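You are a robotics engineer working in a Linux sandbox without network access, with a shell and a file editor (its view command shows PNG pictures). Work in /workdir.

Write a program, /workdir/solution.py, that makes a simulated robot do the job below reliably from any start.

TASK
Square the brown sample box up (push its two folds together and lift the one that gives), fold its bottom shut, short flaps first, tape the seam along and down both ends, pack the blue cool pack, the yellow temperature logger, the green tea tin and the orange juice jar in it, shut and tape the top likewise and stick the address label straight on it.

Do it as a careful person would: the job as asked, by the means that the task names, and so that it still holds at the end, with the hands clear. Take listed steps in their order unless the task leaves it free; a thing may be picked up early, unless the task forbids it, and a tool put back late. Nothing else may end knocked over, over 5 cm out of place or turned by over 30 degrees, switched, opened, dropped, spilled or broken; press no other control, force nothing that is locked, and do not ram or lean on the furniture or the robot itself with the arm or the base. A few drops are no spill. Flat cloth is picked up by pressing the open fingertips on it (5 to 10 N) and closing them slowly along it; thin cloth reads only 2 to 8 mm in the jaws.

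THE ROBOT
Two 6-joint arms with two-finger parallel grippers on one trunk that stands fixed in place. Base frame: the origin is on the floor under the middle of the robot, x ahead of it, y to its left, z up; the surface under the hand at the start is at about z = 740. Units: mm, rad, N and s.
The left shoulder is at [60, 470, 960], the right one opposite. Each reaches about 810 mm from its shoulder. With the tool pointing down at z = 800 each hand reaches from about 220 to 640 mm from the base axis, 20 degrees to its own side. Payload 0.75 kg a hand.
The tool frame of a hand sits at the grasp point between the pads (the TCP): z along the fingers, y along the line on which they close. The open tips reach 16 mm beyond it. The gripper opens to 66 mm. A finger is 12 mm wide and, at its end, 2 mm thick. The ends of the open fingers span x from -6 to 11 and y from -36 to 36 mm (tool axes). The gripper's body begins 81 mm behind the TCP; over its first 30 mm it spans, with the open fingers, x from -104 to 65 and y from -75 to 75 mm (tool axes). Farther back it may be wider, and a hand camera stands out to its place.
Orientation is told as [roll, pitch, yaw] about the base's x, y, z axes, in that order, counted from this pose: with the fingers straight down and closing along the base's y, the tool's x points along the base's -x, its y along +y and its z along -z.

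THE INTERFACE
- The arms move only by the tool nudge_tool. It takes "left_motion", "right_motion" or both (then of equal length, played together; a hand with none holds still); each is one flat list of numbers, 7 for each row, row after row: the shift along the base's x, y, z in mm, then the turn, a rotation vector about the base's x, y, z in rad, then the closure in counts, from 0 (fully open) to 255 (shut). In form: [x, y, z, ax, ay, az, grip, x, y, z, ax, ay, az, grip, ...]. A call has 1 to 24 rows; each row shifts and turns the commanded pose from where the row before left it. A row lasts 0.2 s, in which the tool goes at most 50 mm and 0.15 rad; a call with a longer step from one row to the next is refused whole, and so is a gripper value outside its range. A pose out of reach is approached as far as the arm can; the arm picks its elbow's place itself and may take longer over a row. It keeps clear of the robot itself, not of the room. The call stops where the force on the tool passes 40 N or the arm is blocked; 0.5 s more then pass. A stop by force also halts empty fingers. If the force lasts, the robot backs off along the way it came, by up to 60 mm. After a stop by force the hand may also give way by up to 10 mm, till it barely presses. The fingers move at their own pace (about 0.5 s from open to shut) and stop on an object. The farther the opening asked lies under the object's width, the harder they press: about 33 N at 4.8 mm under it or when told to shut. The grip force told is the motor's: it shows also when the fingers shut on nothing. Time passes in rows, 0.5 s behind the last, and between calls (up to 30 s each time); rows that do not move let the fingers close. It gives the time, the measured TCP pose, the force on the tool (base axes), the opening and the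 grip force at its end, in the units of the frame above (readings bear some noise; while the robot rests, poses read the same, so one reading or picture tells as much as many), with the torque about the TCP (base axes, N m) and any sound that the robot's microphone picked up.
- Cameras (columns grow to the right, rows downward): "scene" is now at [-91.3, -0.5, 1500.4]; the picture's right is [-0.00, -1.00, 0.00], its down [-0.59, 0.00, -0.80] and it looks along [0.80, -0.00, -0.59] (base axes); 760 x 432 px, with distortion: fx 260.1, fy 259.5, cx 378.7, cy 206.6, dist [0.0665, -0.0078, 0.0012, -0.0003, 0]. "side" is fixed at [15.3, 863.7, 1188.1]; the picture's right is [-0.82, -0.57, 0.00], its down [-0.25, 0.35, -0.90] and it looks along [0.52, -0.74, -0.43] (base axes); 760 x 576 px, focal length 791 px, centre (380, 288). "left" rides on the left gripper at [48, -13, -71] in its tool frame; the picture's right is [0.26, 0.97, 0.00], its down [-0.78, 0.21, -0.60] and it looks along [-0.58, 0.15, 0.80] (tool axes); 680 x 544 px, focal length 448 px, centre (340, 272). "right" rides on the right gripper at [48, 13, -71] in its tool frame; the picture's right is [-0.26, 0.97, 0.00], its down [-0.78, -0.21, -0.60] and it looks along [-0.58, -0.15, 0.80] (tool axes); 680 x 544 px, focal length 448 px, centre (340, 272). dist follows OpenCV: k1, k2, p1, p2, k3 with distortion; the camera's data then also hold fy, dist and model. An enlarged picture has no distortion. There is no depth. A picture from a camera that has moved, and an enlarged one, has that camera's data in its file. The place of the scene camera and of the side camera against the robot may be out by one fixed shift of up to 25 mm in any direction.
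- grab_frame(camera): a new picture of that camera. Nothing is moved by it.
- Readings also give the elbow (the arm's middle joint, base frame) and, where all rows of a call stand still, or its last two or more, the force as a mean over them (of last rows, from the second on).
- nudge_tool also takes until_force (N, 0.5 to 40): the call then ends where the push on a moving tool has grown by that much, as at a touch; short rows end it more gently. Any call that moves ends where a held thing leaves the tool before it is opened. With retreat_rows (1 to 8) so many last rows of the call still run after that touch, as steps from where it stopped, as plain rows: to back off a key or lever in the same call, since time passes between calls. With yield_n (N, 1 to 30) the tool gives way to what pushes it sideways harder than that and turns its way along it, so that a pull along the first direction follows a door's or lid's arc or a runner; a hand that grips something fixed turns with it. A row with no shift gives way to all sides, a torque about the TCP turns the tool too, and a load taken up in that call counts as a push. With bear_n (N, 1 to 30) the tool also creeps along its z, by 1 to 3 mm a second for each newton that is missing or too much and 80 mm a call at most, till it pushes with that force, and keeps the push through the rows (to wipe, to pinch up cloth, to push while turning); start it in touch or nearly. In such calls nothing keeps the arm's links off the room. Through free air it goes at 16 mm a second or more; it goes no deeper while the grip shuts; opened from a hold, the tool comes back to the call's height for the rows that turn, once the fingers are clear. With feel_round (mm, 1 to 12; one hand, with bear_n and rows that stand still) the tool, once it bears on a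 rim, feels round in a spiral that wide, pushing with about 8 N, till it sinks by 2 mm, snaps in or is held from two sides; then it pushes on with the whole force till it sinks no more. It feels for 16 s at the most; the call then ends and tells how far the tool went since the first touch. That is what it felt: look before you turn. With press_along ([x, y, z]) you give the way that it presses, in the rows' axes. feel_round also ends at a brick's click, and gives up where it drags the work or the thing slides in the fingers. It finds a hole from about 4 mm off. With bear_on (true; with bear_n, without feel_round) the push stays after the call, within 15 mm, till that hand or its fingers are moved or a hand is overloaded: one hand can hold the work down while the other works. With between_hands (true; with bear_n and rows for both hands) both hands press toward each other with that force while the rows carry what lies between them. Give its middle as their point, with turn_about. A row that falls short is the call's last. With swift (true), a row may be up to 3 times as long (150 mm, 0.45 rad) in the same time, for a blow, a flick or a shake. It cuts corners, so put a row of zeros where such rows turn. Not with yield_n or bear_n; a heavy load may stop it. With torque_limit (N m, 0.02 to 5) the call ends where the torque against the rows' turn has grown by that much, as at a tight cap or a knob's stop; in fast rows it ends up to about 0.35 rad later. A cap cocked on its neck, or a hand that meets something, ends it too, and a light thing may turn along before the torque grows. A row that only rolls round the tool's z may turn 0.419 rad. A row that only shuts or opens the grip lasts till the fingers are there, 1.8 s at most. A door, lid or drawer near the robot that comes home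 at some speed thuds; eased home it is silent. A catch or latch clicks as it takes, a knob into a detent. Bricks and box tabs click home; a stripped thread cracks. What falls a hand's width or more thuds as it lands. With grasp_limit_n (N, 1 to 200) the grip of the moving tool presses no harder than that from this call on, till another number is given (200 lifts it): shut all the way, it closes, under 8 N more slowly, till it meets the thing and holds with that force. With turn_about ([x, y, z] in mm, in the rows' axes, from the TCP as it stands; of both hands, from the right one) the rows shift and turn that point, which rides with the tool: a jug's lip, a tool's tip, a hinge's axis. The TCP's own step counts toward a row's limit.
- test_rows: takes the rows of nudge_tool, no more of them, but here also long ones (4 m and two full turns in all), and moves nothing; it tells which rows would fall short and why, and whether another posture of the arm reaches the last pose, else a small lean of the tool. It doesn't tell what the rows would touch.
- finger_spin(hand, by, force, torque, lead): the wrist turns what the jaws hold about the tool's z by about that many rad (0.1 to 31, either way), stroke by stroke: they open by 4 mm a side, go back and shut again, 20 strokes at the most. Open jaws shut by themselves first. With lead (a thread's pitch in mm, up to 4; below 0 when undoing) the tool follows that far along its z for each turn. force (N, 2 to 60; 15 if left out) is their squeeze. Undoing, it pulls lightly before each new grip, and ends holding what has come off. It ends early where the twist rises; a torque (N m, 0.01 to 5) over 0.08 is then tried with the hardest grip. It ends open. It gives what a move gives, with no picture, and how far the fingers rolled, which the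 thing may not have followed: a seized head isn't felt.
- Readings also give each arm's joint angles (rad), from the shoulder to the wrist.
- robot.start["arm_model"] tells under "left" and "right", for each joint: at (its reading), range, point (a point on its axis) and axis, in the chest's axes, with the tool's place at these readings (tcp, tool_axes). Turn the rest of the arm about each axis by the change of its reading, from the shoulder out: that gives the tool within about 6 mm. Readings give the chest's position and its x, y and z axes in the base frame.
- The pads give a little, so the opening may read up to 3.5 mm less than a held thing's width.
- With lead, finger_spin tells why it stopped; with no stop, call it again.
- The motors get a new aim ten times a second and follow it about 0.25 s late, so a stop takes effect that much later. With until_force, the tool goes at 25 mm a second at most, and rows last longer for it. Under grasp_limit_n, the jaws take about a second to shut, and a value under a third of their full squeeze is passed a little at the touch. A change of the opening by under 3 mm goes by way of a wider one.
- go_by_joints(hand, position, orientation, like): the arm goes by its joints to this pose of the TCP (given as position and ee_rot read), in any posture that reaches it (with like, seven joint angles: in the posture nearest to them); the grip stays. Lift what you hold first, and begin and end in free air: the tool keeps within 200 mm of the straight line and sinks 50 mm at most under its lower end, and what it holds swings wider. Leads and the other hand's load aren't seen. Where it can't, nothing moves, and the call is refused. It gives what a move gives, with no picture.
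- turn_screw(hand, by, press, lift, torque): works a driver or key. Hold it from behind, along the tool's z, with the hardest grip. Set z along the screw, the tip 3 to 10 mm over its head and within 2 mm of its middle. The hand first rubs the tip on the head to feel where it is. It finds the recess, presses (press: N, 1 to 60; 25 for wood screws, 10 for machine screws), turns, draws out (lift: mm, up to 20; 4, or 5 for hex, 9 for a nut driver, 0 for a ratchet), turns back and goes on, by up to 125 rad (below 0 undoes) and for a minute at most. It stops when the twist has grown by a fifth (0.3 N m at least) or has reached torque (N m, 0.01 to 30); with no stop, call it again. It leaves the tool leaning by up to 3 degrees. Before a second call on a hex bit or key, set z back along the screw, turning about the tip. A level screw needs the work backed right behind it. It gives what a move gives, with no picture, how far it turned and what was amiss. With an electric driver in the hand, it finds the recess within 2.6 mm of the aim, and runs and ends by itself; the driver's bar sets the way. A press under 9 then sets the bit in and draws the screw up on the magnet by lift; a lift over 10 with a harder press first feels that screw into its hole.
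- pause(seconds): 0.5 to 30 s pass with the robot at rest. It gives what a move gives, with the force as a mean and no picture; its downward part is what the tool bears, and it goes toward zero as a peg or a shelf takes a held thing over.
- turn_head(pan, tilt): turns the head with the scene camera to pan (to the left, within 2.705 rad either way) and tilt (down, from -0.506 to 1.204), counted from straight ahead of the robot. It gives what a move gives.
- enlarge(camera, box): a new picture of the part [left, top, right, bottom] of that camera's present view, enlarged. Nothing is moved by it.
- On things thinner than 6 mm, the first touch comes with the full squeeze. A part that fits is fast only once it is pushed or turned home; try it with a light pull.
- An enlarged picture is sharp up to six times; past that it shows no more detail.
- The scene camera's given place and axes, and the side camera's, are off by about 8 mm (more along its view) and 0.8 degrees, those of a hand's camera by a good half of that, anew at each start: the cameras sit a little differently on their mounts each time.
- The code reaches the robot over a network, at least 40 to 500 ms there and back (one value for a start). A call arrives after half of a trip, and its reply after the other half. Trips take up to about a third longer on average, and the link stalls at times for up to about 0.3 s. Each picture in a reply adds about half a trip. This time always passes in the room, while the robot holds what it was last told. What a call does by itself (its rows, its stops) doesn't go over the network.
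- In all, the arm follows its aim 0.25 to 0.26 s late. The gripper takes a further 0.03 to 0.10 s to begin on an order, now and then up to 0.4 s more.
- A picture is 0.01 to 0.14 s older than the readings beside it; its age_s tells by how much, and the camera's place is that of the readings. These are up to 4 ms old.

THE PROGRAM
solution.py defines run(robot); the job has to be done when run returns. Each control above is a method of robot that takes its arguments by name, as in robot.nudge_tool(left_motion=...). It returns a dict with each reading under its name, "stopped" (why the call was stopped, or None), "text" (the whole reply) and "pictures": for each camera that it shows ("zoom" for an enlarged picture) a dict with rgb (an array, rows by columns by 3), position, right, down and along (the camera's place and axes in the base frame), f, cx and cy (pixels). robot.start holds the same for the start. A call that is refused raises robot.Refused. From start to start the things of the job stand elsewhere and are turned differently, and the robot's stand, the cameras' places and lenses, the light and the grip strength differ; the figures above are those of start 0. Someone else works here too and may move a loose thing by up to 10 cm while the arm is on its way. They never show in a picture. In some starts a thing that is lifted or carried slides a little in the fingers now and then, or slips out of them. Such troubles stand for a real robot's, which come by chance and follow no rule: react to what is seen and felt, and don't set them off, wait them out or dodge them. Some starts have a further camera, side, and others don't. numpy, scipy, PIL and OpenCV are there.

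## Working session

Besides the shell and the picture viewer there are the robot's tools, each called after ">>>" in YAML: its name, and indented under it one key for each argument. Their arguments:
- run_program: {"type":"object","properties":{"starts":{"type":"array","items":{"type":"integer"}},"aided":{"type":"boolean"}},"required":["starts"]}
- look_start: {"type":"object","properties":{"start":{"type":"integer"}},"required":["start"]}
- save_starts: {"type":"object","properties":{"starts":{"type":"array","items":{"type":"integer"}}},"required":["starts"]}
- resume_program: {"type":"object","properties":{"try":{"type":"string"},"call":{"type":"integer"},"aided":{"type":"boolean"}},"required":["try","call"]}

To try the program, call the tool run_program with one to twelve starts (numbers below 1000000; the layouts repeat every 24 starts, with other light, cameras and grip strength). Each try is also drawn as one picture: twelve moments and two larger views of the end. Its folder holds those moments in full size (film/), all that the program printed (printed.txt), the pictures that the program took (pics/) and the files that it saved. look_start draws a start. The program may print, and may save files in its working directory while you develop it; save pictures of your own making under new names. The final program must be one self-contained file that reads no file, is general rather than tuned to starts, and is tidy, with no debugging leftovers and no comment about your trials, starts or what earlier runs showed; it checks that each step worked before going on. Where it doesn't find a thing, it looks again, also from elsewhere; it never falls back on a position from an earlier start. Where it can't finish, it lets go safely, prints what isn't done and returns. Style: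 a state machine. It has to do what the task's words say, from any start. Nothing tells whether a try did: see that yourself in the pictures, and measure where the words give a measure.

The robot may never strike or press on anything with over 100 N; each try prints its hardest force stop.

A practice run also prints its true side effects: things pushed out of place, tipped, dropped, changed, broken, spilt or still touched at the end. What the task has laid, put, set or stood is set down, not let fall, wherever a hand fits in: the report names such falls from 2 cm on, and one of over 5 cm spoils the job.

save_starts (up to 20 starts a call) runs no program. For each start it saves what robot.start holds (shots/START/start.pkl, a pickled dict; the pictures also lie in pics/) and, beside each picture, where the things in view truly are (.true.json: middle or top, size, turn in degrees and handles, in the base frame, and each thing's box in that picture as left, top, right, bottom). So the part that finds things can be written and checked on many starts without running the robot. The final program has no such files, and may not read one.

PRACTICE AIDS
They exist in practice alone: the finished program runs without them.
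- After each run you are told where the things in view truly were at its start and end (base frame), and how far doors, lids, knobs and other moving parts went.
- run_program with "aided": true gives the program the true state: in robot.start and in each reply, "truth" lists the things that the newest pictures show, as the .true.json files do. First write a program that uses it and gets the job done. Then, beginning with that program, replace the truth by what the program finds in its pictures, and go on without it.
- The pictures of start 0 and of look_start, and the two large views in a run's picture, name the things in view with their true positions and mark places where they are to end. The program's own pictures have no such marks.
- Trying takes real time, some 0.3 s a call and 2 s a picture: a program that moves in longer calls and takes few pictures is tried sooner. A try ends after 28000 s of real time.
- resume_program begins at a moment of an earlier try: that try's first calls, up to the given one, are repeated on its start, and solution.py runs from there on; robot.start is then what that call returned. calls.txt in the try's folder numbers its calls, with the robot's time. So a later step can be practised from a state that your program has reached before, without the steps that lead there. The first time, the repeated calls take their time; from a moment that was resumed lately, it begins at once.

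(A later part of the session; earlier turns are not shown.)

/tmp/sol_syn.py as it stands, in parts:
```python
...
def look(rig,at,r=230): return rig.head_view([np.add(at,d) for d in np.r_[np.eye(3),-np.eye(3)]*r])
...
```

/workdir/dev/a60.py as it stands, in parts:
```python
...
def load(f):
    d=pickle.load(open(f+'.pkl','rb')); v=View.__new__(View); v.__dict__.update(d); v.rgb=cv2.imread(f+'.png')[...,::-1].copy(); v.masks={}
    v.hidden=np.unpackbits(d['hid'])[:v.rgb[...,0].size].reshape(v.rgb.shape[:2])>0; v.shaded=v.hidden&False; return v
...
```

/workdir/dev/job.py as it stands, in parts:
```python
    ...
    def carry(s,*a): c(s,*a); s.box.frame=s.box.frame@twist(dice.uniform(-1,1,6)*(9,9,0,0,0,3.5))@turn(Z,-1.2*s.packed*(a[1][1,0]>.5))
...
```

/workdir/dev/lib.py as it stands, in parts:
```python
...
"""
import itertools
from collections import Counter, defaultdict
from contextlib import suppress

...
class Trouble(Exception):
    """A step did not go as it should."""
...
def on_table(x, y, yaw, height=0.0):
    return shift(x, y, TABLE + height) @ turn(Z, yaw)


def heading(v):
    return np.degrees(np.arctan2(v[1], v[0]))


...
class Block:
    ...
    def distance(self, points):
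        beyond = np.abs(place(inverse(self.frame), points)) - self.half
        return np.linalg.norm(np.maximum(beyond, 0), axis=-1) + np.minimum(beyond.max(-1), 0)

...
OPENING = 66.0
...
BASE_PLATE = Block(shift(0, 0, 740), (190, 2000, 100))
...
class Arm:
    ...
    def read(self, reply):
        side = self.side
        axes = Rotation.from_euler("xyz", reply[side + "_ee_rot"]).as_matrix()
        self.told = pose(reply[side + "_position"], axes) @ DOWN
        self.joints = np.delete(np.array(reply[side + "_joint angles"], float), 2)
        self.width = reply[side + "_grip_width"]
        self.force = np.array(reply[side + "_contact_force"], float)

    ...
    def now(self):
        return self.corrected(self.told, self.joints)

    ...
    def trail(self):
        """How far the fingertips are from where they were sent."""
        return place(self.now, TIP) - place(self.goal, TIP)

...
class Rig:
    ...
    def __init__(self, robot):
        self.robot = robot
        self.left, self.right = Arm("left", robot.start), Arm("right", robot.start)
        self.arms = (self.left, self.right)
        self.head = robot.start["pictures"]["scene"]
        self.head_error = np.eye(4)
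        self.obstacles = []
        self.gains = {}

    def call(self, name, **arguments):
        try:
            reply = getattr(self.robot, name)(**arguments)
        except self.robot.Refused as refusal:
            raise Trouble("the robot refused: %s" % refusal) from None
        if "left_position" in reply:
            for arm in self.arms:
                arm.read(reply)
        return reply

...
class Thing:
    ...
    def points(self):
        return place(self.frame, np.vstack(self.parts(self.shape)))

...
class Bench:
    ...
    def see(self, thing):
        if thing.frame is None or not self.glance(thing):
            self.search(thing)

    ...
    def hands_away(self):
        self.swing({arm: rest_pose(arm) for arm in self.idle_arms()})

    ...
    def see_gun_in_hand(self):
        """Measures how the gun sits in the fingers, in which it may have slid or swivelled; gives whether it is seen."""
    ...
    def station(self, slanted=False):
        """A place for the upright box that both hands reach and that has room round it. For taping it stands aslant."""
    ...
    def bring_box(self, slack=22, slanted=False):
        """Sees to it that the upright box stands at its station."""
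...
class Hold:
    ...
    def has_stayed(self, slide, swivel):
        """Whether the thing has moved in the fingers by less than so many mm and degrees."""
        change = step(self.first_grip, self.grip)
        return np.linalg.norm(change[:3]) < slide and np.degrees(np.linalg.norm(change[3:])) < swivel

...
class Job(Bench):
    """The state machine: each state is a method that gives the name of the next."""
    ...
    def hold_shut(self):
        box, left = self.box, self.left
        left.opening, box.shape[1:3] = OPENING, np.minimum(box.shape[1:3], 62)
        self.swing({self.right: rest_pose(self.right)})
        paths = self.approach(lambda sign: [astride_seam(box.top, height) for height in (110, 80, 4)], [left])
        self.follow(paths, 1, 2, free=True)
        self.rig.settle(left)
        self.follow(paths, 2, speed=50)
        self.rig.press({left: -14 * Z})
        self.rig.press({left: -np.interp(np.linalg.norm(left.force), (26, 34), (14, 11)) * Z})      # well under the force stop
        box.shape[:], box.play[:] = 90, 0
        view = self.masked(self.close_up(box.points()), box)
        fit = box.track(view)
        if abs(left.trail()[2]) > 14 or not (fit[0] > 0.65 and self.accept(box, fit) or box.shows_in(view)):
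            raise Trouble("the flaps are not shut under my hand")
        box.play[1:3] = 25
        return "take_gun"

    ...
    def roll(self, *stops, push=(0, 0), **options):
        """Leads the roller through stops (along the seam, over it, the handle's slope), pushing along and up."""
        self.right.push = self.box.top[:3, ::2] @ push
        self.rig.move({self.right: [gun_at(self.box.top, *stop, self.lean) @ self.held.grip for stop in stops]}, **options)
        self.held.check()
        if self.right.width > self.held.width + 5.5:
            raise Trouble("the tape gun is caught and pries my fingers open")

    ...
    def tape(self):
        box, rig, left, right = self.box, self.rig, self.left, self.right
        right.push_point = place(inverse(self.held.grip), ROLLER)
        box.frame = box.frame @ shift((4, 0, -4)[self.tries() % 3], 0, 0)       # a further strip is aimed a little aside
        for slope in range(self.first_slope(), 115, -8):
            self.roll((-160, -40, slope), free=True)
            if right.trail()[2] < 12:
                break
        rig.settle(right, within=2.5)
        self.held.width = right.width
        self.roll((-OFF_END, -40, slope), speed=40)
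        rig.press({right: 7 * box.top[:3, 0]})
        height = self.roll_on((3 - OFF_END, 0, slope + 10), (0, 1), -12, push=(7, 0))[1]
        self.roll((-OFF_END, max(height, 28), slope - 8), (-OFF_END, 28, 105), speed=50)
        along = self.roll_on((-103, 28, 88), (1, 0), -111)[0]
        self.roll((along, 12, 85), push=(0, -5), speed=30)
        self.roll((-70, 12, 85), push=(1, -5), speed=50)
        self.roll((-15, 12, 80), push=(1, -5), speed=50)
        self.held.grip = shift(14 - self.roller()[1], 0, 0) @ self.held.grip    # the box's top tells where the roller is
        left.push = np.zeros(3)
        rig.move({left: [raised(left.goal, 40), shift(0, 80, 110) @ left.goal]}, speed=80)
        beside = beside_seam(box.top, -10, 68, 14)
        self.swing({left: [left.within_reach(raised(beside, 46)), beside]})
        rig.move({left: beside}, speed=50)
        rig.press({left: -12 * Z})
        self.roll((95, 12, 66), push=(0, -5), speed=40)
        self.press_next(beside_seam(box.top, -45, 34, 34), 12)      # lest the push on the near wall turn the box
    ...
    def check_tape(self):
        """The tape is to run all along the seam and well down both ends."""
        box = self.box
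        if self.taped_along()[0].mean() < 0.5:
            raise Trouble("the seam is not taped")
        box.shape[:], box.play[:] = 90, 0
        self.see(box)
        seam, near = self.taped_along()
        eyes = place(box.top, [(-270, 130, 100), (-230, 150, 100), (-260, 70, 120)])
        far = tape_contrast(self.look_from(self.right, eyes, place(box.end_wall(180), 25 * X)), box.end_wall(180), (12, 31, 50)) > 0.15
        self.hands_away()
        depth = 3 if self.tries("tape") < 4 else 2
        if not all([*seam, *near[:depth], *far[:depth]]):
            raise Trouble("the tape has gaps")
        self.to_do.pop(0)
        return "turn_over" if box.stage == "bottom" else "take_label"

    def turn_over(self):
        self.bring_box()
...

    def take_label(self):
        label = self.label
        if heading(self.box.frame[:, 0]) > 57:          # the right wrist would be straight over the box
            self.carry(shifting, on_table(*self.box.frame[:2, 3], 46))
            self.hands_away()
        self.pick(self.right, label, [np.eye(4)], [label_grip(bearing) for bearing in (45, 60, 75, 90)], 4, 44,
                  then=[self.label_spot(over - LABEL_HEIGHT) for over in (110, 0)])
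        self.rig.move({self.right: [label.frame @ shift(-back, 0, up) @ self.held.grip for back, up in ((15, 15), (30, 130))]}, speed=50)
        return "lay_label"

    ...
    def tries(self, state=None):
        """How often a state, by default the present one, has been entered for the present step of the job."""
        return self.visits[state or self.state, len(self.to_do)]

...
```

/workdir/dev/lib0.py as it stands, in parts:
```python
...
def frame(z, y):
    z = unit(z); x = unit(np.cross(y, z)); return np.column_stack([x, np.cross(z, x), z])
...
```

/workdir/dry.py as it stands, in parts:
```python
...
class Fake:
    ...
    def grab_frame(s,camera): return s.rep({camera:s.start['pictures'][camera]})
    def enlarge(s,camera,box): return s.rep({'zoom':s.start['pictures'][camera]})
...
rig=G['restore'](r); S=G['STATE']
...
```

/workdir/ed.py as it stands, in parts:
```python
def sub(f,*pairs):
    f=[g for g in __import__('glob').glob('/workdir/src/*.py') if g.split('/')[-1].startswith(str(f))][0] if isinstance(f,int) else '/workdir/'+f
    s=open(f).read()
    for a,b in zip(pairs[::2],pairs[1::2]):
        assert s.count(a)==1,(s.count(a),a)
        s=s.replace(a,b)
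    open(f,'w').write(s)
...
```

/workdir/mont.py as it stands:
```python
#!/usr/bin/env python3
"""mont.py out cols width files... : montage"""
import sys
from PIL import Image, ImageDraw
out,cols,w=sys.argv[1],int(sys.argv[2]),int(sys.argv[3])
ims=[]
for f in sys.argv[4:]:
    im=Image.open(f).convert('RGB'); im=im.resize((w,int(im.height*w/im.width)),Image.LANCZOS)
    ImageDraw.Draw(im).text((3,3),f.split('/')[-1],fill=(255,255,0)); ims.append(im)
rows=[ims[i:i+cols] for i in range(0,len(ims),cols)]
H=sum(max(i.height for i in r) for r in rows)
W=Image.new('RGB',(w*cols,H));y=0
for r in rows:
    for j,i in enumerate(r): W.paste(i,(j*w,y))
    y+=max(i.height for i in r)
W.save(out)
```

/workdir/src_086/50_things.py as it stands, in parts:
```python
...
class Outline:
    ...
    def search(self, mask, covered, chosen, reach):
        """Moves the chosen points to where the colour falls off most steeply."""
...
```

View /tmp/m1.png

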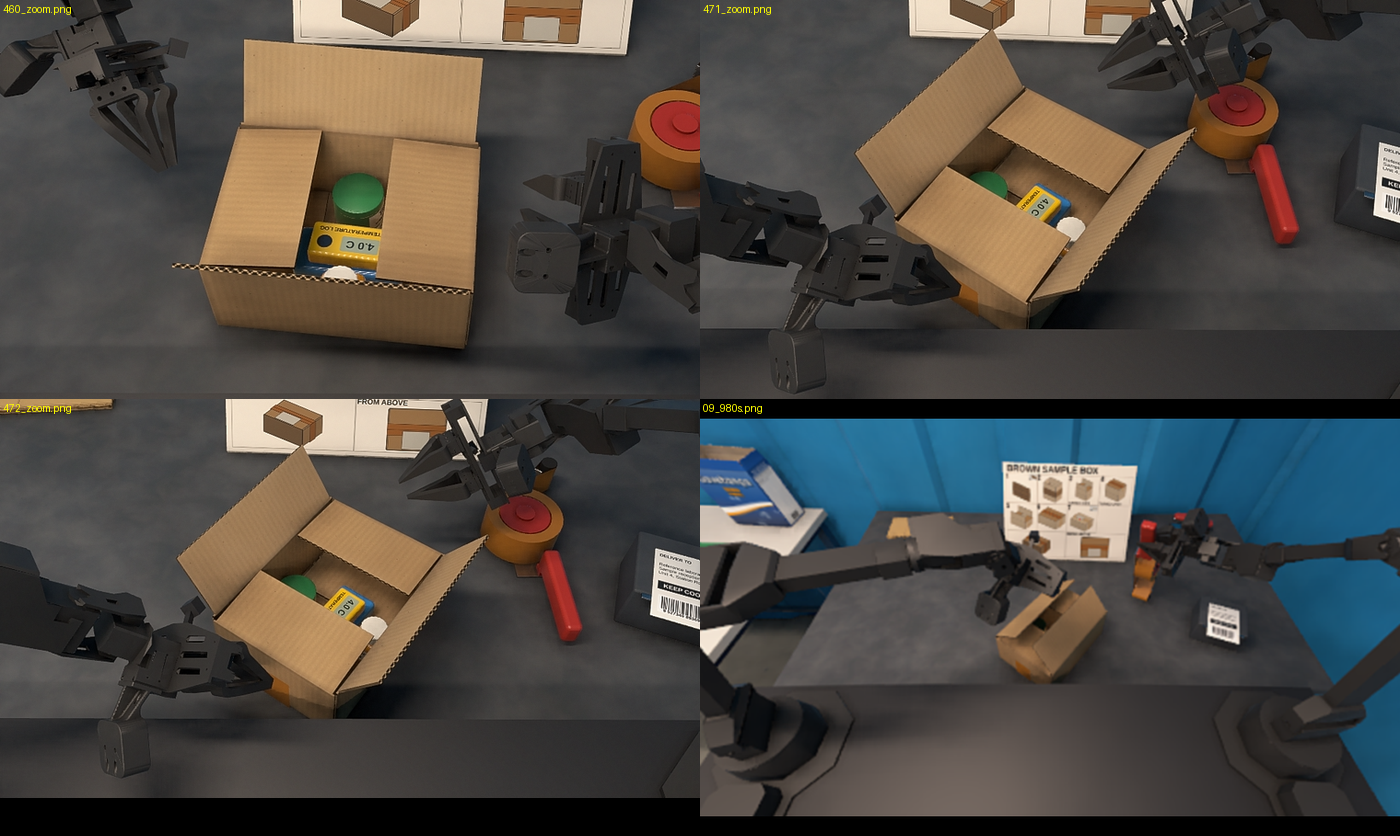

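```bash
cd /workdir && d=runs/088_start700002; ls $d/pics | grep png | awk -F_ '$1>475' | tr '\n' ' '; python3 - <<'E'
import glob,json
for j in sorted(glob.glob('/workdir/runs/088_start700002/pics/*_right.json')):
    c=json.load(open(j))
    if c['along'][1]>0.6 and int(j.split('/')[-1].split('_')[0])>120: print(j)
E
python3 mont.py /tmp/m1.png 2 700 $d/pics/511_zoom.png $(ls $d/pics/*zoom.png | awk -F'[/_]' '$5>511' | head -2 | tail -1) $(ls $d/pics/*right.png | awk -F'[/_]' '$5>495' | head -1) $(ls $d/pics/*right.png | tail -3 | head -1)
```

```text
489_zoom.png 496_zoom.png 498_zoom.png 503_right.png 505_right.png 511_zoom.png 541_zoom.png 542_zoom.png 544_zoom.png 547_right.png 548_zoom.png 550_right.png 553_zoom.png 555_right.png 556_zoom.png 558_right.png 560_zoom.png 561_zoom.png 563_right.png 564_zoom.png 583_zoom.png 584_zoom.png 587_zoom.png 595_zoom.png 601_zoom.png 603_zoom.png 607_right.png 609_right.png 616_zoom.png 659_zoom.png 660_zoom.png 662_zoom.png 663_zoom.png 664_zoom.png 666_right.png 669_zoom.png 671_right.png 674_right.png 683_zoom.png 684_zoom.png 686_left.png 709_zoom.png 710_zoom.png /workdir/runs/088_start700002/pics/262_right.json
/workdir/runs/088_start700002/pics/666_right.json
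```

View /tmp/m1.png

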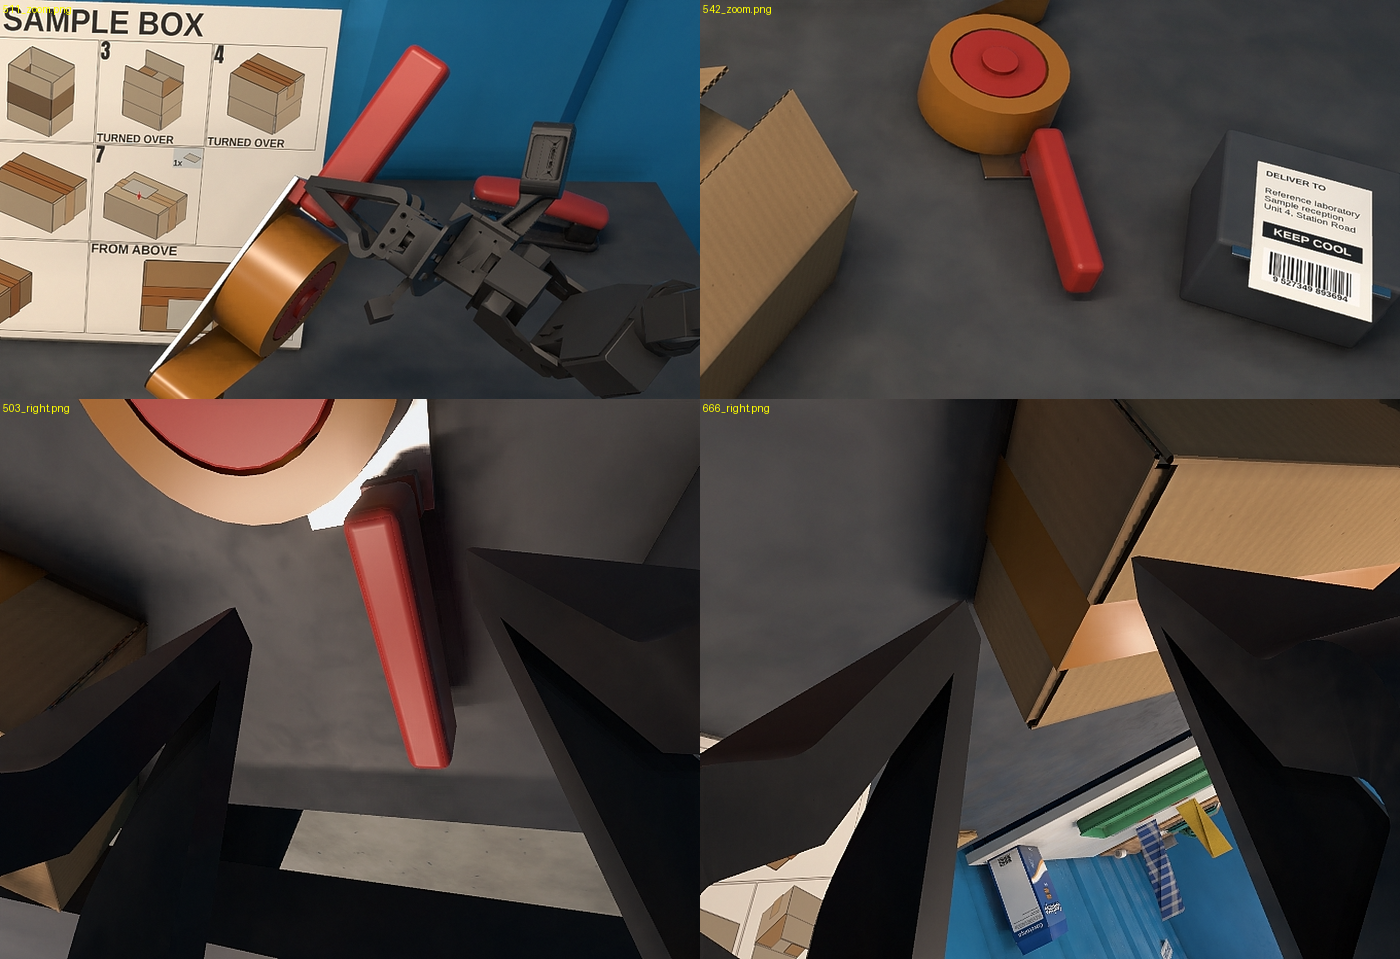

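```bash
cd /workdir && python3 - <<'E'
import glob,re,numpy as np
T=[]
for d in sorted(glob.glob('runs/0[678]?_start*')):
    try: L=open(d+'/notes.txt').read().split('\n')
    except: continue
    for i,l in enumerate(L):
        if l.startswith('== tape') and 'trail' in L[i+2]:
            v=np.array([float(x) for x in re.search(r'\[(.*)\]',L[i+2]).group(1).split()]); T.append(v)
            if np.abs(v).max()>6.5: print(d[5:],l.split()[2],L[i+1].split('roll')[1][:18],v)
T=np.array(T); print(len(T),np.percentile(T,[2,50,98],axis=0).round(1))
E
grep -n "ROLLER\|OFF_END" src/5*.py | head; awk '/^class TapeGun/,/^class Label/' src/50_things.py | head -32; awk '/^def gun_at/,/^$/' src/55_paths.py
```

```text
088_start699995 bottom  [-160  -40  148]  [1.8 0.6 7.1]
088_start700002 top  [-160  -40  148]  [12.  -9.6 23.7]
160 [[-1.2 -2.1  0.5]
 [ 1.1  0.   3. ]
 [ 3.6  1.9  6.1]]
src/50_things.py:9:ROLL, ROLLER = vec(82, 26.3, 30), vec(182.5, -36.3, 30)             # in the tape gun's frame
src/55_paths.py:4:OFF_END = END + 12              # where the middle of the gun's roller is while it rolls on an end wall
src/55_paths.py:108:    return top @ cant @ pose((along, aside, height), np.column_stack([nose, np.cross(Y, nose), Y])) @ veer @ pose(-ROLLER)
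class TapeGun(Tippable):
    """The gun as it lies on its side plate; its frame is under the place where it is gripped, x toward its nose."""

    glimpse = 0.15
    angles = (0, 90, 124, 180)

    def __init__(self):
        handle = "red", brick((-108, 16), (-10.6, 10.6), (15, 45), 6)
        super().__init__("tape gun", 360, ("red", drum(37, (54, 56), *ROLL[:2])), ("orange", drum(54, (5, 55), *ROLL[:2])),
                         ("red", drum(37, (4, 6), *ROLL[:2])), handle)
        self.colours.append(None)       # the plate mirrors what is round it
        self.handle = Thing("handle", 360, handle)

    @staticmethod
    def seat(shape):
        """The gun's own axes in its frame. On edge it rests on its tail and its roller, and may lean on its roll."""
        rise, lift = {90: (7.4, -5.5), 124: (6.3, -1)}.get(shape[0], (0, 0))
        return shift(0, 0, 30 + lift) @ turn(Y, -rise) @ turn(X, shape[0]) @ shift(0, 0, -30)

    def parts(self, shape):
        if not shape[0]:
            return self.solids
        hub, roll, covered_hub, handle = self.solids
        plate = vec((9, 41, 0), (9, -15, 0), (140, -27, 0), (117, 41, 0))
        flat_parts = () if shape[0] % 180 else (hub, np.maximum(covered_hub, 41 * Y), plate)
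        return [place(self.seat(shape), part) for part in (handle, roll, *flat_parts)]

    def track(self, view):
        """The roll fits however the gun is turned, so the handle has to agree by itself."""
        agreement, frame, shape = super().track(view)
        return min(agreement, self.handle.fit([view], frame @ self.seat(shape), (4, 4, 4, 0, 3, 3), (6, 4))[0] + 0.25), frame, shape

def gun_at(top, along, height, slope, lean=0.0):
    """The gun's frame with its roller over the seam and its handle rising by `slope` from the way it goes.
```

```bash
cd /workdir
cat > solution.py <<'E'
def run(robot):
    robot.enlarge(camera="scene", box=[400, 130, 520, 230])
    robot.enlarge(camera="scene", box=[300, 60, 620, 260])
    robot.grab_frame(camera="right")
    robot.grab_frame(camera="left")
    try: robot.grab_frame(camera="side")
    except Exception as e: print(e)
    raise SystemExit
E
```

```text
(no output)
```

>>> resume_program:
  try: "088_start700002"
  call: 459
  aided: true

```text
start 700002: the program ran to its end; ended at 959 s after 5 calls; force stops 0; side effects: parcel back top is still touched; parcel front top is still touched; parcel gun is still touched; picture: runs/089_start700002/film.png
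truly, at the start (base frame, mm): brown sample box middle [362.0, 69.0, 742.0], turned -59.0 degrees; blue cool pack middle [463.0, 279.0, 752.0], turned 38.0 degrees; brown sample box inside top [323.0, 46.0, 828.0], turned -59.0 degrees; yellow temperature logger middle [319.0, 331.0, 750.0], turned 52.0 degrees; green tea tin middle [432.0, 402.0, 760.0], turned -108.0 degrees; orange juice jar middle [596.0, 369.0, 770.0], turned 11.0 degrees; address label middle [366.0, -494.0, 815.0], turned -111.0 degrees; brown sample box back bottom flap middle [369.0, -125.0, 752.0], turned to 0.0 degrees (shut 90.0, open 0.0); brown sample box back wall middle [450.0, -77.0, 752.0], turned to 178.0 degrees (shut 90.0, open 0.0); brown sample box front bottom flap middle [281.0, 20.0, 742.0], turned to 0.0 degrees (shut 90.0, open 0.0); brown sample box left bottom flap middle [267.0, 52.0, 749.0], turned to 0.0 degrees (shut 90.0, open 0.0); brown sample box left wall middle [343.0, 99.0, 749.0], turned to 2.0 degrees (shut 90.0, open 0.0); brown sample box back top flap middle [530.0, -28.0, 752.0], turned to 0.0 degrees (shut 90.0, open 0.0); brown sample box front top flap middle [442.0, 117.0, 742.0], turned to 0.0 degrees (shut 90.0, open 0.0); brown sample box left top flap middle [420.0, 145.0, 749.0], turned to 0.0 degrees (shut 90.0, open 0.0); red tape gun middle [469.0, -336.0, 769.0], turned -1.0 degrees
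truly, at the end (base frame, mm): brown sample box middle [400.0, 26.0, 792.0], turned -36.0 degrees; yellow temperature logger middle [345.0, -51.0, 781.0], turned 142.0 degrees; address label middle [366.0, -494.0, 815.0], turned -111.0 degrees; brown sample box left top flap middle [286.0, 1.0, 839.0], turned to 90.2 degrees (shut 90.0, open 0.0); brown sample box front top flap middle [375.0, -9.0, 843.0], turned to 90.3 degrees (shut 90.0, open 0.0); brown sample box back top flap middle [325.0, -81.0, 843.0], turned to 90.3 degrees (shut 90.0, open 0.0); brown sample box left wall middle [251.0, 26.0, 792.0], turned to 89.4 degrees (shut 90.0, open 0.0); red tape gun middle [558.0, -236.0, 824.0], turned 138.0 degrees; brown sample box back wall middle [300.0, -116.0, 792.0], turned to 90.6 degrees (shut 90.0, open 0.0); brown sample box right top flap middle [414.0, -91.0, 839.0], turned to 90.2 degrees (shut 90.0, open 0.0); brown sample box right wall middle [449.0, -116.0, 792.0], turned to 89.4 degrees (shut 90.0, open 0.0); leaflet middle [783.0, -91.0, 873.0], turned -92.0 degrees; label feeder middle [390.0, -503.0, 777.0], turned -111.0 degrees; stapler arm middle [865.0, -571.0, 781.0], turned to -0.0 degrees (shut 0.0, open 9.0); stapler middle [865.0, -570.0, 756.0], turned -102.0 degrees
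truly, parts that move: brown sample box back bottom flap turns from 90 (shut) to 0 (open) degrees: 0 at the start, 0 to 90.3 on the way, 90 at the end; brown sample box back wall turns from 90 (shut) to 0 (open) degrees: 178 at the start, 45 to 178 on the way, 90.6 at the end; brown sample box front bottom flap turns from 90 (shut) to 0 (open) degrees: 0 at the start, 0 to 90.3 on the way, 90 at the end; brown sample box left bottom flap turns from 90 (shut) to 0 (open) degrees: 0 at the start, 0 to 158.5 on the way, 89.8 at the end; brown sample box left wall turns from 90 (shut) to 0 (open) degrees: 2 at the start, 2 to 135 on the way, 89.4 at the end; brown sample box back top flap turns from 90 (shut) to 0 (open) degrees: 0 at the start, -72 to 90.3 on the way, 90.3 at the end; brown sample box front top flap turns from 90 (shut) to 0 (open) degrees: 0 at the start, -68.3 to 90.3 on the way, 90.3 at the end; brown sample box left top flap turns from 90 (shut) to 0 (open) degrees: 0 at the start, 0 to 159 on the way, 90.2 at the end
```

```bash
cd /workdir && cp fallback_087.py solution.py; ls runs/089_start700002/pics/*.png; python3 mont.py /tmp/m1.png 2 760 $(ls runs/089_start700002/pics/*.png | grep "zoom\|right\|left" | tail -4)
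```

```text
runs/089_start700002/pics/515_zoom.png
runs/089_start700002/pics/516_zoom.png
runs/089_start700002/pics/517_right.png
runs/089_start700002/pics/518_left.png
runs/089_start700002/pics/519_side.png
```

View /tmp/m1.png

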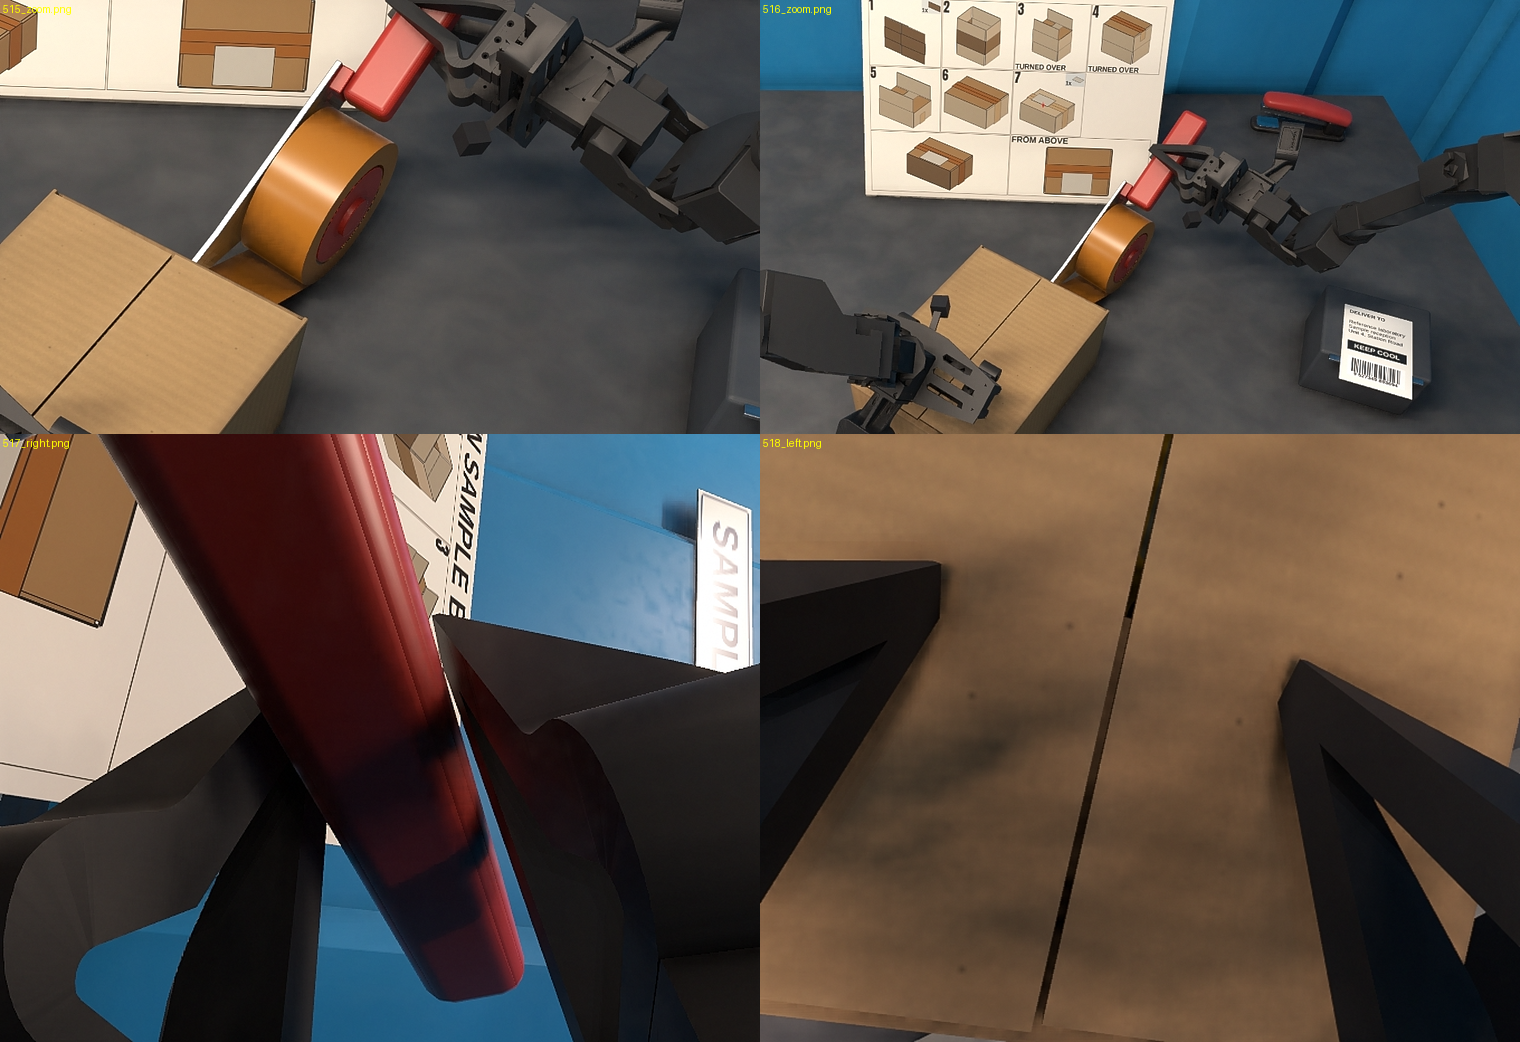

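```bash
cd /workdir && cat ed.py | head -30; grep -n "text" dry.py | head; grep -n "heard\|take_label\|check_tape" dev/job.py dev/tail.py dry.py | head -20; awk '/^class Block/,/^def /' src/10_geometry.py; cat dev/x1.py | head -20
```

```text
def sub(f,*pairs):
    f=[g for g in __import__('glob').glob('/workdir/src/*.py') if g.split('/')[-1].startswith(str(f))][0] if isinstance(f,int) else '/workdir/'+f
    s=open(f).read()
    for a,b in zip(pairs[::2],pairs[1::2]):
        assert s.count(a)==1,(s.count(a),a)
        s=s.replace(a,b)
    open(f,'w').write(s)
def redef(f,name,text):
    """replace def/class `name` (top level or method) by text"""
    import re,glob
    f=[g for g in glob.glob('/workdir/src/*.py') if g.split('/')[-1].startswith(str(f))][0]; s=open(f).read()
    m=list(re.finditer(r'^( *)(def|class) %s\b.*\n(?:(?:\1 +.*)?\n)*'%name,s,re.M)); assert len(m)==1,(name,len(m)); m=m[0]
    body=m.group(0); tail=body[len(body.rstrip('\n')):]
    open(f,'w').write(s[:m.start()]+(text.strip('\n')+tail if text else '')+s[m.end():])
14:    def rep(s,p={}): return dict(s.r,pictures=p,text='time',stopped=None,truth=s.truth)
dev/tail.py:41:    SNAPS.append(dict(n=rig.n,key=(rig.t,rig.left.told[0,3],rig.right.told[0,3]),rig={k:copy.copy(v) if k=='obstacles' else [] if k=='heard' else v for k,v in rig.__dict__.items() if k not in('robot','left','right','arms')},
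class Block:
    """A cuboid about the origin of a frame."""

    def __init__(self, frame, half):
        self.frame, self.half = frame, np.asarray(half, float)

    def distance(self, points):
        beyond = np.abs(place(inverse(self.frame), points)) - self.half
        return np.linalg.norm(np.maximum(beyond, 0), axis=-1) + np.minimum(beyond.max(-1), 0)

    def corners(self):
        return place(self.frame, self.half * list(itertools.product((-1, 1), repeat=3)))


DOWN = turn(Y, 180)
HALF_TURN = turn(Z, 180)
def start_hook(job):
    global STOP
    STOP={'pack':'check_packed','take_gun':'check_tape'}[job.state]
```

```bash
cd /workdir && python3 - <<'E'
from ed import *
sub(20,'''        self.gains = {}

    def call''','''        self.gains = {}
        self.sounds = []

    def call''',
'''        if "left_position" in reply:
''','''        self.sounds += re.findall(r"\\b(?:rip|snap)\\b", reply["text"])       # of tape that unrolls or is cut
        if "left_position" in reply:
''')
sub(10,'import itertools\n','import itertools\nimport re\n')
sub(60,'''            if right.trail()[2] < 12:
                break
''','''            if right.trail()[2] < 12:
                break
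            if self.see_gun_in_hand() and not self.held.has_stayed(20, 25):
                raise Trouble("the tape gun has slid in my fingers")
''',
'''        self.roll((-70, 12, 85), push=(1, -5), speed=50)
        self.roll((-15, 12, 80), push=(1, -5), speed=50)
''','''        rig.sounds = []
        self.roll((-70, 12, 85), push=(1, -5), speed=50)
        self.roll((-15, 12, 80), push=(1, -5), speed=50)
        if rig.sounds[-1:] != ["rip"] and self.tries() % 3:
            raise Trouble("I do not hear the tape come off the roll")
''',
'''        left.opening, box.shape[1:3] = OPENING, np.minimum(box.shape[1:3], 62)
''','''        if np.linalg.norm((box.frame - self.station(slanted=True))[:3, 3]) > 55:
            self.bring_box(slanted=True)
        left.opening, box.shape[1:3] = OPENING, np.minimum(box.shape[1:3], 62)
''',
'''else "take_label"

    def turn_over''','''else "place_parcel"

    def turn_over''',
'''    def take_label(self):
        label = self.label
        if heading(self.box.frame[:, 0]) > 57:          # the right wrist would be straight over the box
            self.carry(shifting, on_table(*self.box.frame[:2, 3], 46))
            self.hands_away()
''','''    def place_parcel(self):
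        """Moves the parcel if it is up against the robot's plate, or if the right wrist would be straight over it."""
        box = self.box
        self.see(box)
        if heading(box.frame[:, 0]) < 57 and BASE_PLATE.distance(box.points()).min() > 0 or self.tries() > 3:
            return "take_label"
        self.carry(shifting, on_table(*self.station(slanted=True)[:2, 3], 46))
        self.hands_away()
        return "place_parcel"

    def take_label(self):
        label = self.label
''')
sub('dry.py',"text='time'","text='time heard: rip'")
E
sed -n 1,60p dev/tail.py | cut -c1-260 | grep -n "n=\|restore\|update\|rig\." | head -20; grep -n "start_hook\|STOP" dev/job.py | cut -c1-200; awk '/^def shifting/,/^def [a-z_]*\(.*\):$/' src/55_paths.py | head; grep -n -A12 "^def shifting" src/55_paths.py; grep -n -A6 "^def on_end" src/55_paths.py
```

```text
3:np.set_printoptions(precision=1, suppress=True, linewidth=200)
11:    self.n=getattr(self,'n',0)+1; self.t=r.get('time_s',getattr(self,'t',0))
13:    TRUTH.update({t['name'].replace('brown sample box ',''):t for t in r.get('truth',[])})
27:    w=View(rig.sidepic); px=w.project([np.add(at,d) for d in np.r_[np.eye(3),-np.eye(3)]*r]); c=px.mean(0); h=np.ptp(px,axis=0).max()/2*vec(1.15,.87); h=np.minimum(h,(380,288)); c=np.clip(c,h,vec(760,576)-h)
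28:    v=View(rig.call('enlarge',camera='side',box=[int(x) for x in (*(c-h),*(c+h))])['pictures']['zoom']); keep(v,f'{rig.n:04d}_{tag}'); return v
29:def look(rig,at,r=230): return rig.head_view([np.add(at,d) for d in np.r_[np.eye(3),-np.eye(3)]*r])
36:    e=step(arm.goal,arm.now); print(rig.n,tag,arm.side[0],arm.now[:3,3],'err',e[:3],np.degrees(e[3:]),'F',arm.force,'w',arm.width)
41:    SNAPS.append(dict(n=rig.n,key=(rig.t,rig.left.told[0,3],rig.right.told[0,3]),rig={k:copy.copy(v) if k=='obstacles' else [] if k=='heard' else v for k,v in rig.__dict__.items() if k not in('robot','left','right','arms')},
42:        arms=copy.deepcopy([a.__dict__ for a in rig.arms]),state=copy.deepcopy({k:v for k,v in STATE.items() if k not in('rig','left','right','arms')},{id(a):a.side for a in rig.arms})))
48:    STATE.update(state); STATE['tag']=tag; rig.call('pause',seconds=0.5); _snap(rig); print('MARK',tag,'call',rig.n,'t',rig.t)
55:    rig.__dict__.update(d['rig'])
56:    for a,x in zip(rig.arms,d['arms']): a.__dict__.update(x)
57:    STATE.update(d['state'])
59:def restore(robot):
19:MAXT=9; STOP=None; FITS=[]
87:def start_hook(job): pass
91:    start_hook(job)
93:        while job.state not in('done',STOP):
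def shifting(box, sign, station):
56:def shifting(box, sign, station):
57-    """The box is lifted while it stands on its flaps, and slid once it stands on its bottom."""
58-    lift, height, roll, lean = (15, 8, 230, -52) if box.stage == "bottom" else (0, 25, 220, -65)
59-    first, last = box.centre, station @ box.middle(box.shape)
60-    poses = [first, raised(first, lift), *between(raised(first, lift), raised(last, lift), 3), raised(last, -1)]
61-    return [(B, on_end(1, height, roll, lean) if sign > 0 else on_end(-1, height - 3, -54, 54)) for B in poses]
62-
63-
64-def turning_over(box, sign, station):
65-    poses = [box.centre] + [raised(station, 178) @ turn(Y, angle) for angle in range(0, -181, -30)]
66-    poses.append(raised(poses[-1], TOP - 179))
67-    return [(B, on_end(sign, -15, 180, lean)) for B, lean in zip(poses, (-35, -35, -15, 0, 0, 0, 15, 35, 35))]
68-
44:def on_end(sign, height, roll, lean):
45-    """Fingertips on an end wall, in the box's axes. At no roll they stand side by side and a lean points them down."""
46-    return tips(shift(0, sign * END, height) @ turn(Y, roll), (0, 0, 0), (0, -sign * cos(lean), -sin(lean)), sign * X)
47-
48-
49-def standing_up(box, sign, station):
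50-    """This and the next two give a list of the box's poses on its way, each with a hand's hold on it."""
```

```bash
cd /workdir && cat > dev/x1.py <<'E'
def start_hook(job):
    if job.state=='take_label': job.state='place_parcel'
    old=job.let_go
    def let_go():
        look(job.rig,job.right.now[:3,3]-60*Z,260); old()
    job.let_go=let_go
E
cat > dev/x1.py <<'E'
def start_hook(job):
    if job.state=='take_label': job.state='place_parcel'
_lg=Job.let_go
def _lg2(job):
    look(job.rig,job.right.now[:3,3]-60*Z,260); _lg(job)
Job.let_go=_lg2
E
./b dev/job.py dev/x1.py && timeout 300 ./dry.py 5 | tail -2
```

```text
ended in done top call 464
dry ok 464 calls 856 s
```

>>> resume_program:
  try: "088_start699989"
  call: 560
  aided: true

```text
start 699989: the program ran to its end; ended at 1384 s after 120 calls; force stops 0; side effects: none; picture: runs/090_start699989/film.png
truly, at the start (base frame, mm): brown sample box middle [456.0, 127.0, 742.0], turned -107.0 degrees; blue cool pack middle [643.0, 384.0, 752.0], turned 6.0 degrees; brown sample box inside top [413.0, 140.0, 828.0], turned -107.0 degrees; yellow temperature logger middle [482.0, 451.0, 750.0], turned -67.0 degrees; green tea tin middle [386.0, 446.0, 760.0], turned 140.0 degrees; orange juice jar middle [402.0, 351.0, 770.0], turned -39.0 degrees; address label middle [485.0, -493.0, 815.0], turned -71.0 degrees; brown sample box back bottom flap middle [317.0, -9.0, 752.0], turned to 0.0 degrees (shut 90.0, open 0.0); brown sample box back wall middle [407.0, -36.0, 752.0], turned to 178.0 degrees (shut 90.0, open 0.0); brown sample box right bottom flap middle [311.0, -44.0, 745.0], turned to -0.0 degrees (shut 90.0, open 0.0); brown sample box back top flap middle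 [497.0, -63.0, 752.0], turned to 0.0 degrees (shut 90.0, open 0.0); brown sample box front bottom flap middle [366.0, 154.0, 742.0], turned to 0.0 degrees (shut 90.0, open 0.0); brown sample box left bottom flap middle [380.0, 187.0, 749.0], turned to 0.0 degrees (shut 90.0, open 0.0); brown sample box left wall middle [466.0, 161.0, 749.0], turned to 2.0 degrees (shut 90.0, open 0.0); brown sample box front top flap middle [546.0, 100.0, 742.0], turned to 0.0 degrees (shut 90.0, open 0.0); brown sample box left top flap middle [552.0, 135.0, 749.0], turned to 0.0 degrees (shut 90.0, open 0.0)
truly, at the end (base frame, mm): brown sample box middle [386.0, 2.0, 792.0], turned -43.0 degrees; blue cool pack middle [324.0, -66.0, 759.0], turned -44.0 degrees; brown sample box inside top [327.0, -61.0, 748.0], turned -43.0 degrees; yellow temperature logger middle [326.0, -66.0, 781.0], turned -44.0 degrees; green tea tin middle [368.0, -20.0, 763.0], turned -67.0 degrees; orange juice jar middle [286.0, -108.0, 774.0], turned -43.0 degrees; address label middle [298.0, -95.0, 845.0], turned -132.0 degrees; label feeder middle [510.0, -485.0, 777.0], turned -71.0 degrees; brown sample box right top flap middle [385.0, -115.0, 839.0], turned to 90.0 degrees (shut 90.0, open 0.0)
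truly, parts that move: brown sample box back bottom flap turns from 90 (shut) to 0 (open) degrees: 0 at the start, 0 to 90.4 on the way, 90 at the end; brown sample box back wall turns from 90 (shut) to 0 (open) degrees: 178 at the start, 45 to 178 on the way, 90.3 at the end; brown sample box right bottom flap turns from 90 (shut) to 0 (open) degrees: -0 at the start, -0 to 158.8 on the way, 89.7 at the end; brown sample box back top flap turns from 90 (shut) to 0 (open) degrees: 0 at the start, -70.8 to 90.5 on the way, 90.3 at the end; brown sample box front bottom flap turns from 90 (shut) to 0 (open) degrees: 0 at the start, 0 to 90.4 on the way, 90 at the end; brown sample box left bottom flap turns from 90 (shut) to 0 (open) degrees: 0 at the start, 0 to 158.7 on the way, 89.7 at the end; brown sample box left wall turns from 90 (shut) to 0 (open) degrees: 2 at the start, 2 to 135 on the way, 89.7 at the end; brown sample box front top flap turns from 90 (shut) to 0 (open) degrees: 0 at the start, -69.7 to 90.5 on the way, 90 at the end
hang q 0.89 b 60 askew -0.2
label q 1.0 [0.9 0.4 0.3]
The parcel is done.
ended in done top call 680
real 331 cpu 9
```

>>> resume_program:
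  try: "088_start699989"
  call: 441
  aided: true

```text
start 699989: the program ran to its end; ended at 1252 s after 183 calls; force stops 0; side effects: none; picture: runs/091_start699989/film.png
truly, at the start (base frame, mm): brown sample box middle [456.0, 127.0, 742.0], turned -107.0 degrees; blue cool pack middle [643.0, 384.0, 752.0], turned 6.0 degrees; brown sample box inside top [413.0, 140.0, 828.0], turned -107.0 degrees; yellow temperature logger middle [482.0, 451.0, 750.0], turned -67.0 degrees; green tea tin middle [386.0, 446.0, 760.0], turned 140.0 degrees; orange juice jar middle [402.0, 351.0, 770.0], turned -39.0 degrees; address label middle [485.0, -493.0, 815.0], turned -71.0 degrees; brown sample box back bottom flap middle [317.0, -9.0, 752.0], turned to 0.0 degrees (shut 90.0, open 0.0); brown sample box back wall middle [407.0, -36.0, 752.0], turned to 178.0 degrees (shut 90.0, open 0.0); brown sample box right bottom flap middle [311.0, -44.0, 745.0], turned to -0.0 degrees (shut 90.0, open 0.0); brown sample box back top flap middle [497.0, -63.0, 752.0], turned to 0.0 degrees (shut 90.0, open 0.0); brown sample box front bottom flap middle [366.0, 154.0, 742.0], turned to 0.0 degrees (shut 90.0, open 0.0); brown sample box left bottom flap middle [380.0, 187.0, 749.0], turned to 0.0 degrees (shut 90.0, open 0.0); brown sample box left wall middle [466.0, 161.0, 749.0], turned to 2.0 degrees (shut 90.0, open 0.0); brown sample box front top flap middle [546.0, 100.0, 742.0], turned to 0.0 degrees (shut 90.0, open 0.0); brown sample box left top flap middle [552.0, 135.0, 749.0], turned to 0.0 degrees (shut 90.0, open 0.0)
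truly, at the end (base frame, mm): brown sample box middle [417.0, 36.0, 792.0], turned -43.0 degrees; blue cool pack middle [354.0, -33.0, 759.0], turned -44.0 degrees; brown sample box inside top [358.0, -27.0, 748.0], turned -43.0 degrees; yellow temperature logger middle [355.0, -33.0, 781.0], turned -44.0 degrees; green tea tin middle [398.0, 14.0, 763.0], turned -67.0 degrees; orange juice jar middle [315.0, -74.0, 774.0], turned -43.0 degrees; address label middle [328.0, -60.0, 845.0], turned -132.0 degrees; label feeder middle [510.0, -485.0, 777.0], turned -71.0 degrees
truly, parts that move: brown sample box back bottom flap turns from 90 (shut) to 0 (open) degrees: 0 at the start, 0 to 90.4 on the way, 90 at the end; brown sample box back wall turns from 90 (shut) to 0 (open) degrees: 178 at the start, 45 to 178 on the way, 90.1 at the end; brown sample box right bottom flap turns from 90 (shut) to 0 (open) degrees: -0 at the start, -0 to 158.8 on the way, 89.7 at the end; brown sample box back top flap turns from 90 (shut) to 0 (open) degrees: 0 at the start, -70.8 to 90.4 on the way, 90.3 at the end; brown sample box front bottom flap turns from 90 (shut) to 0 (open) degrees: 0 at the start, 0 to 90.4 on the way, 90 at the end; brown sample box left bottom flap turns from 90 (shut) to 0 (open) degrees: 0 at the start, 0 to 158.7 on the way, 89.7 at the end; brown sample box left wall turns from 90 (shut) to 0 (open) degrees: 2 at the start, 2 to 135 on the way, 89.9 at the end; brown sample box front top flap turns from 90 (shut) to 0 (open) degrees: 0 at the start, -69.7 to 90.4 on the way, 90.2 at the end
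451 Trouble in tape: I do not hear the tape come off the roll
472 Trouble in check_tape: the seam is not taped
hang q 0.89 b 60 askew -0.4
label q 1.0 [-0.6  1.   0.4]
The parcel is done.
ended in done top call 624
real 353 cpu 13
```

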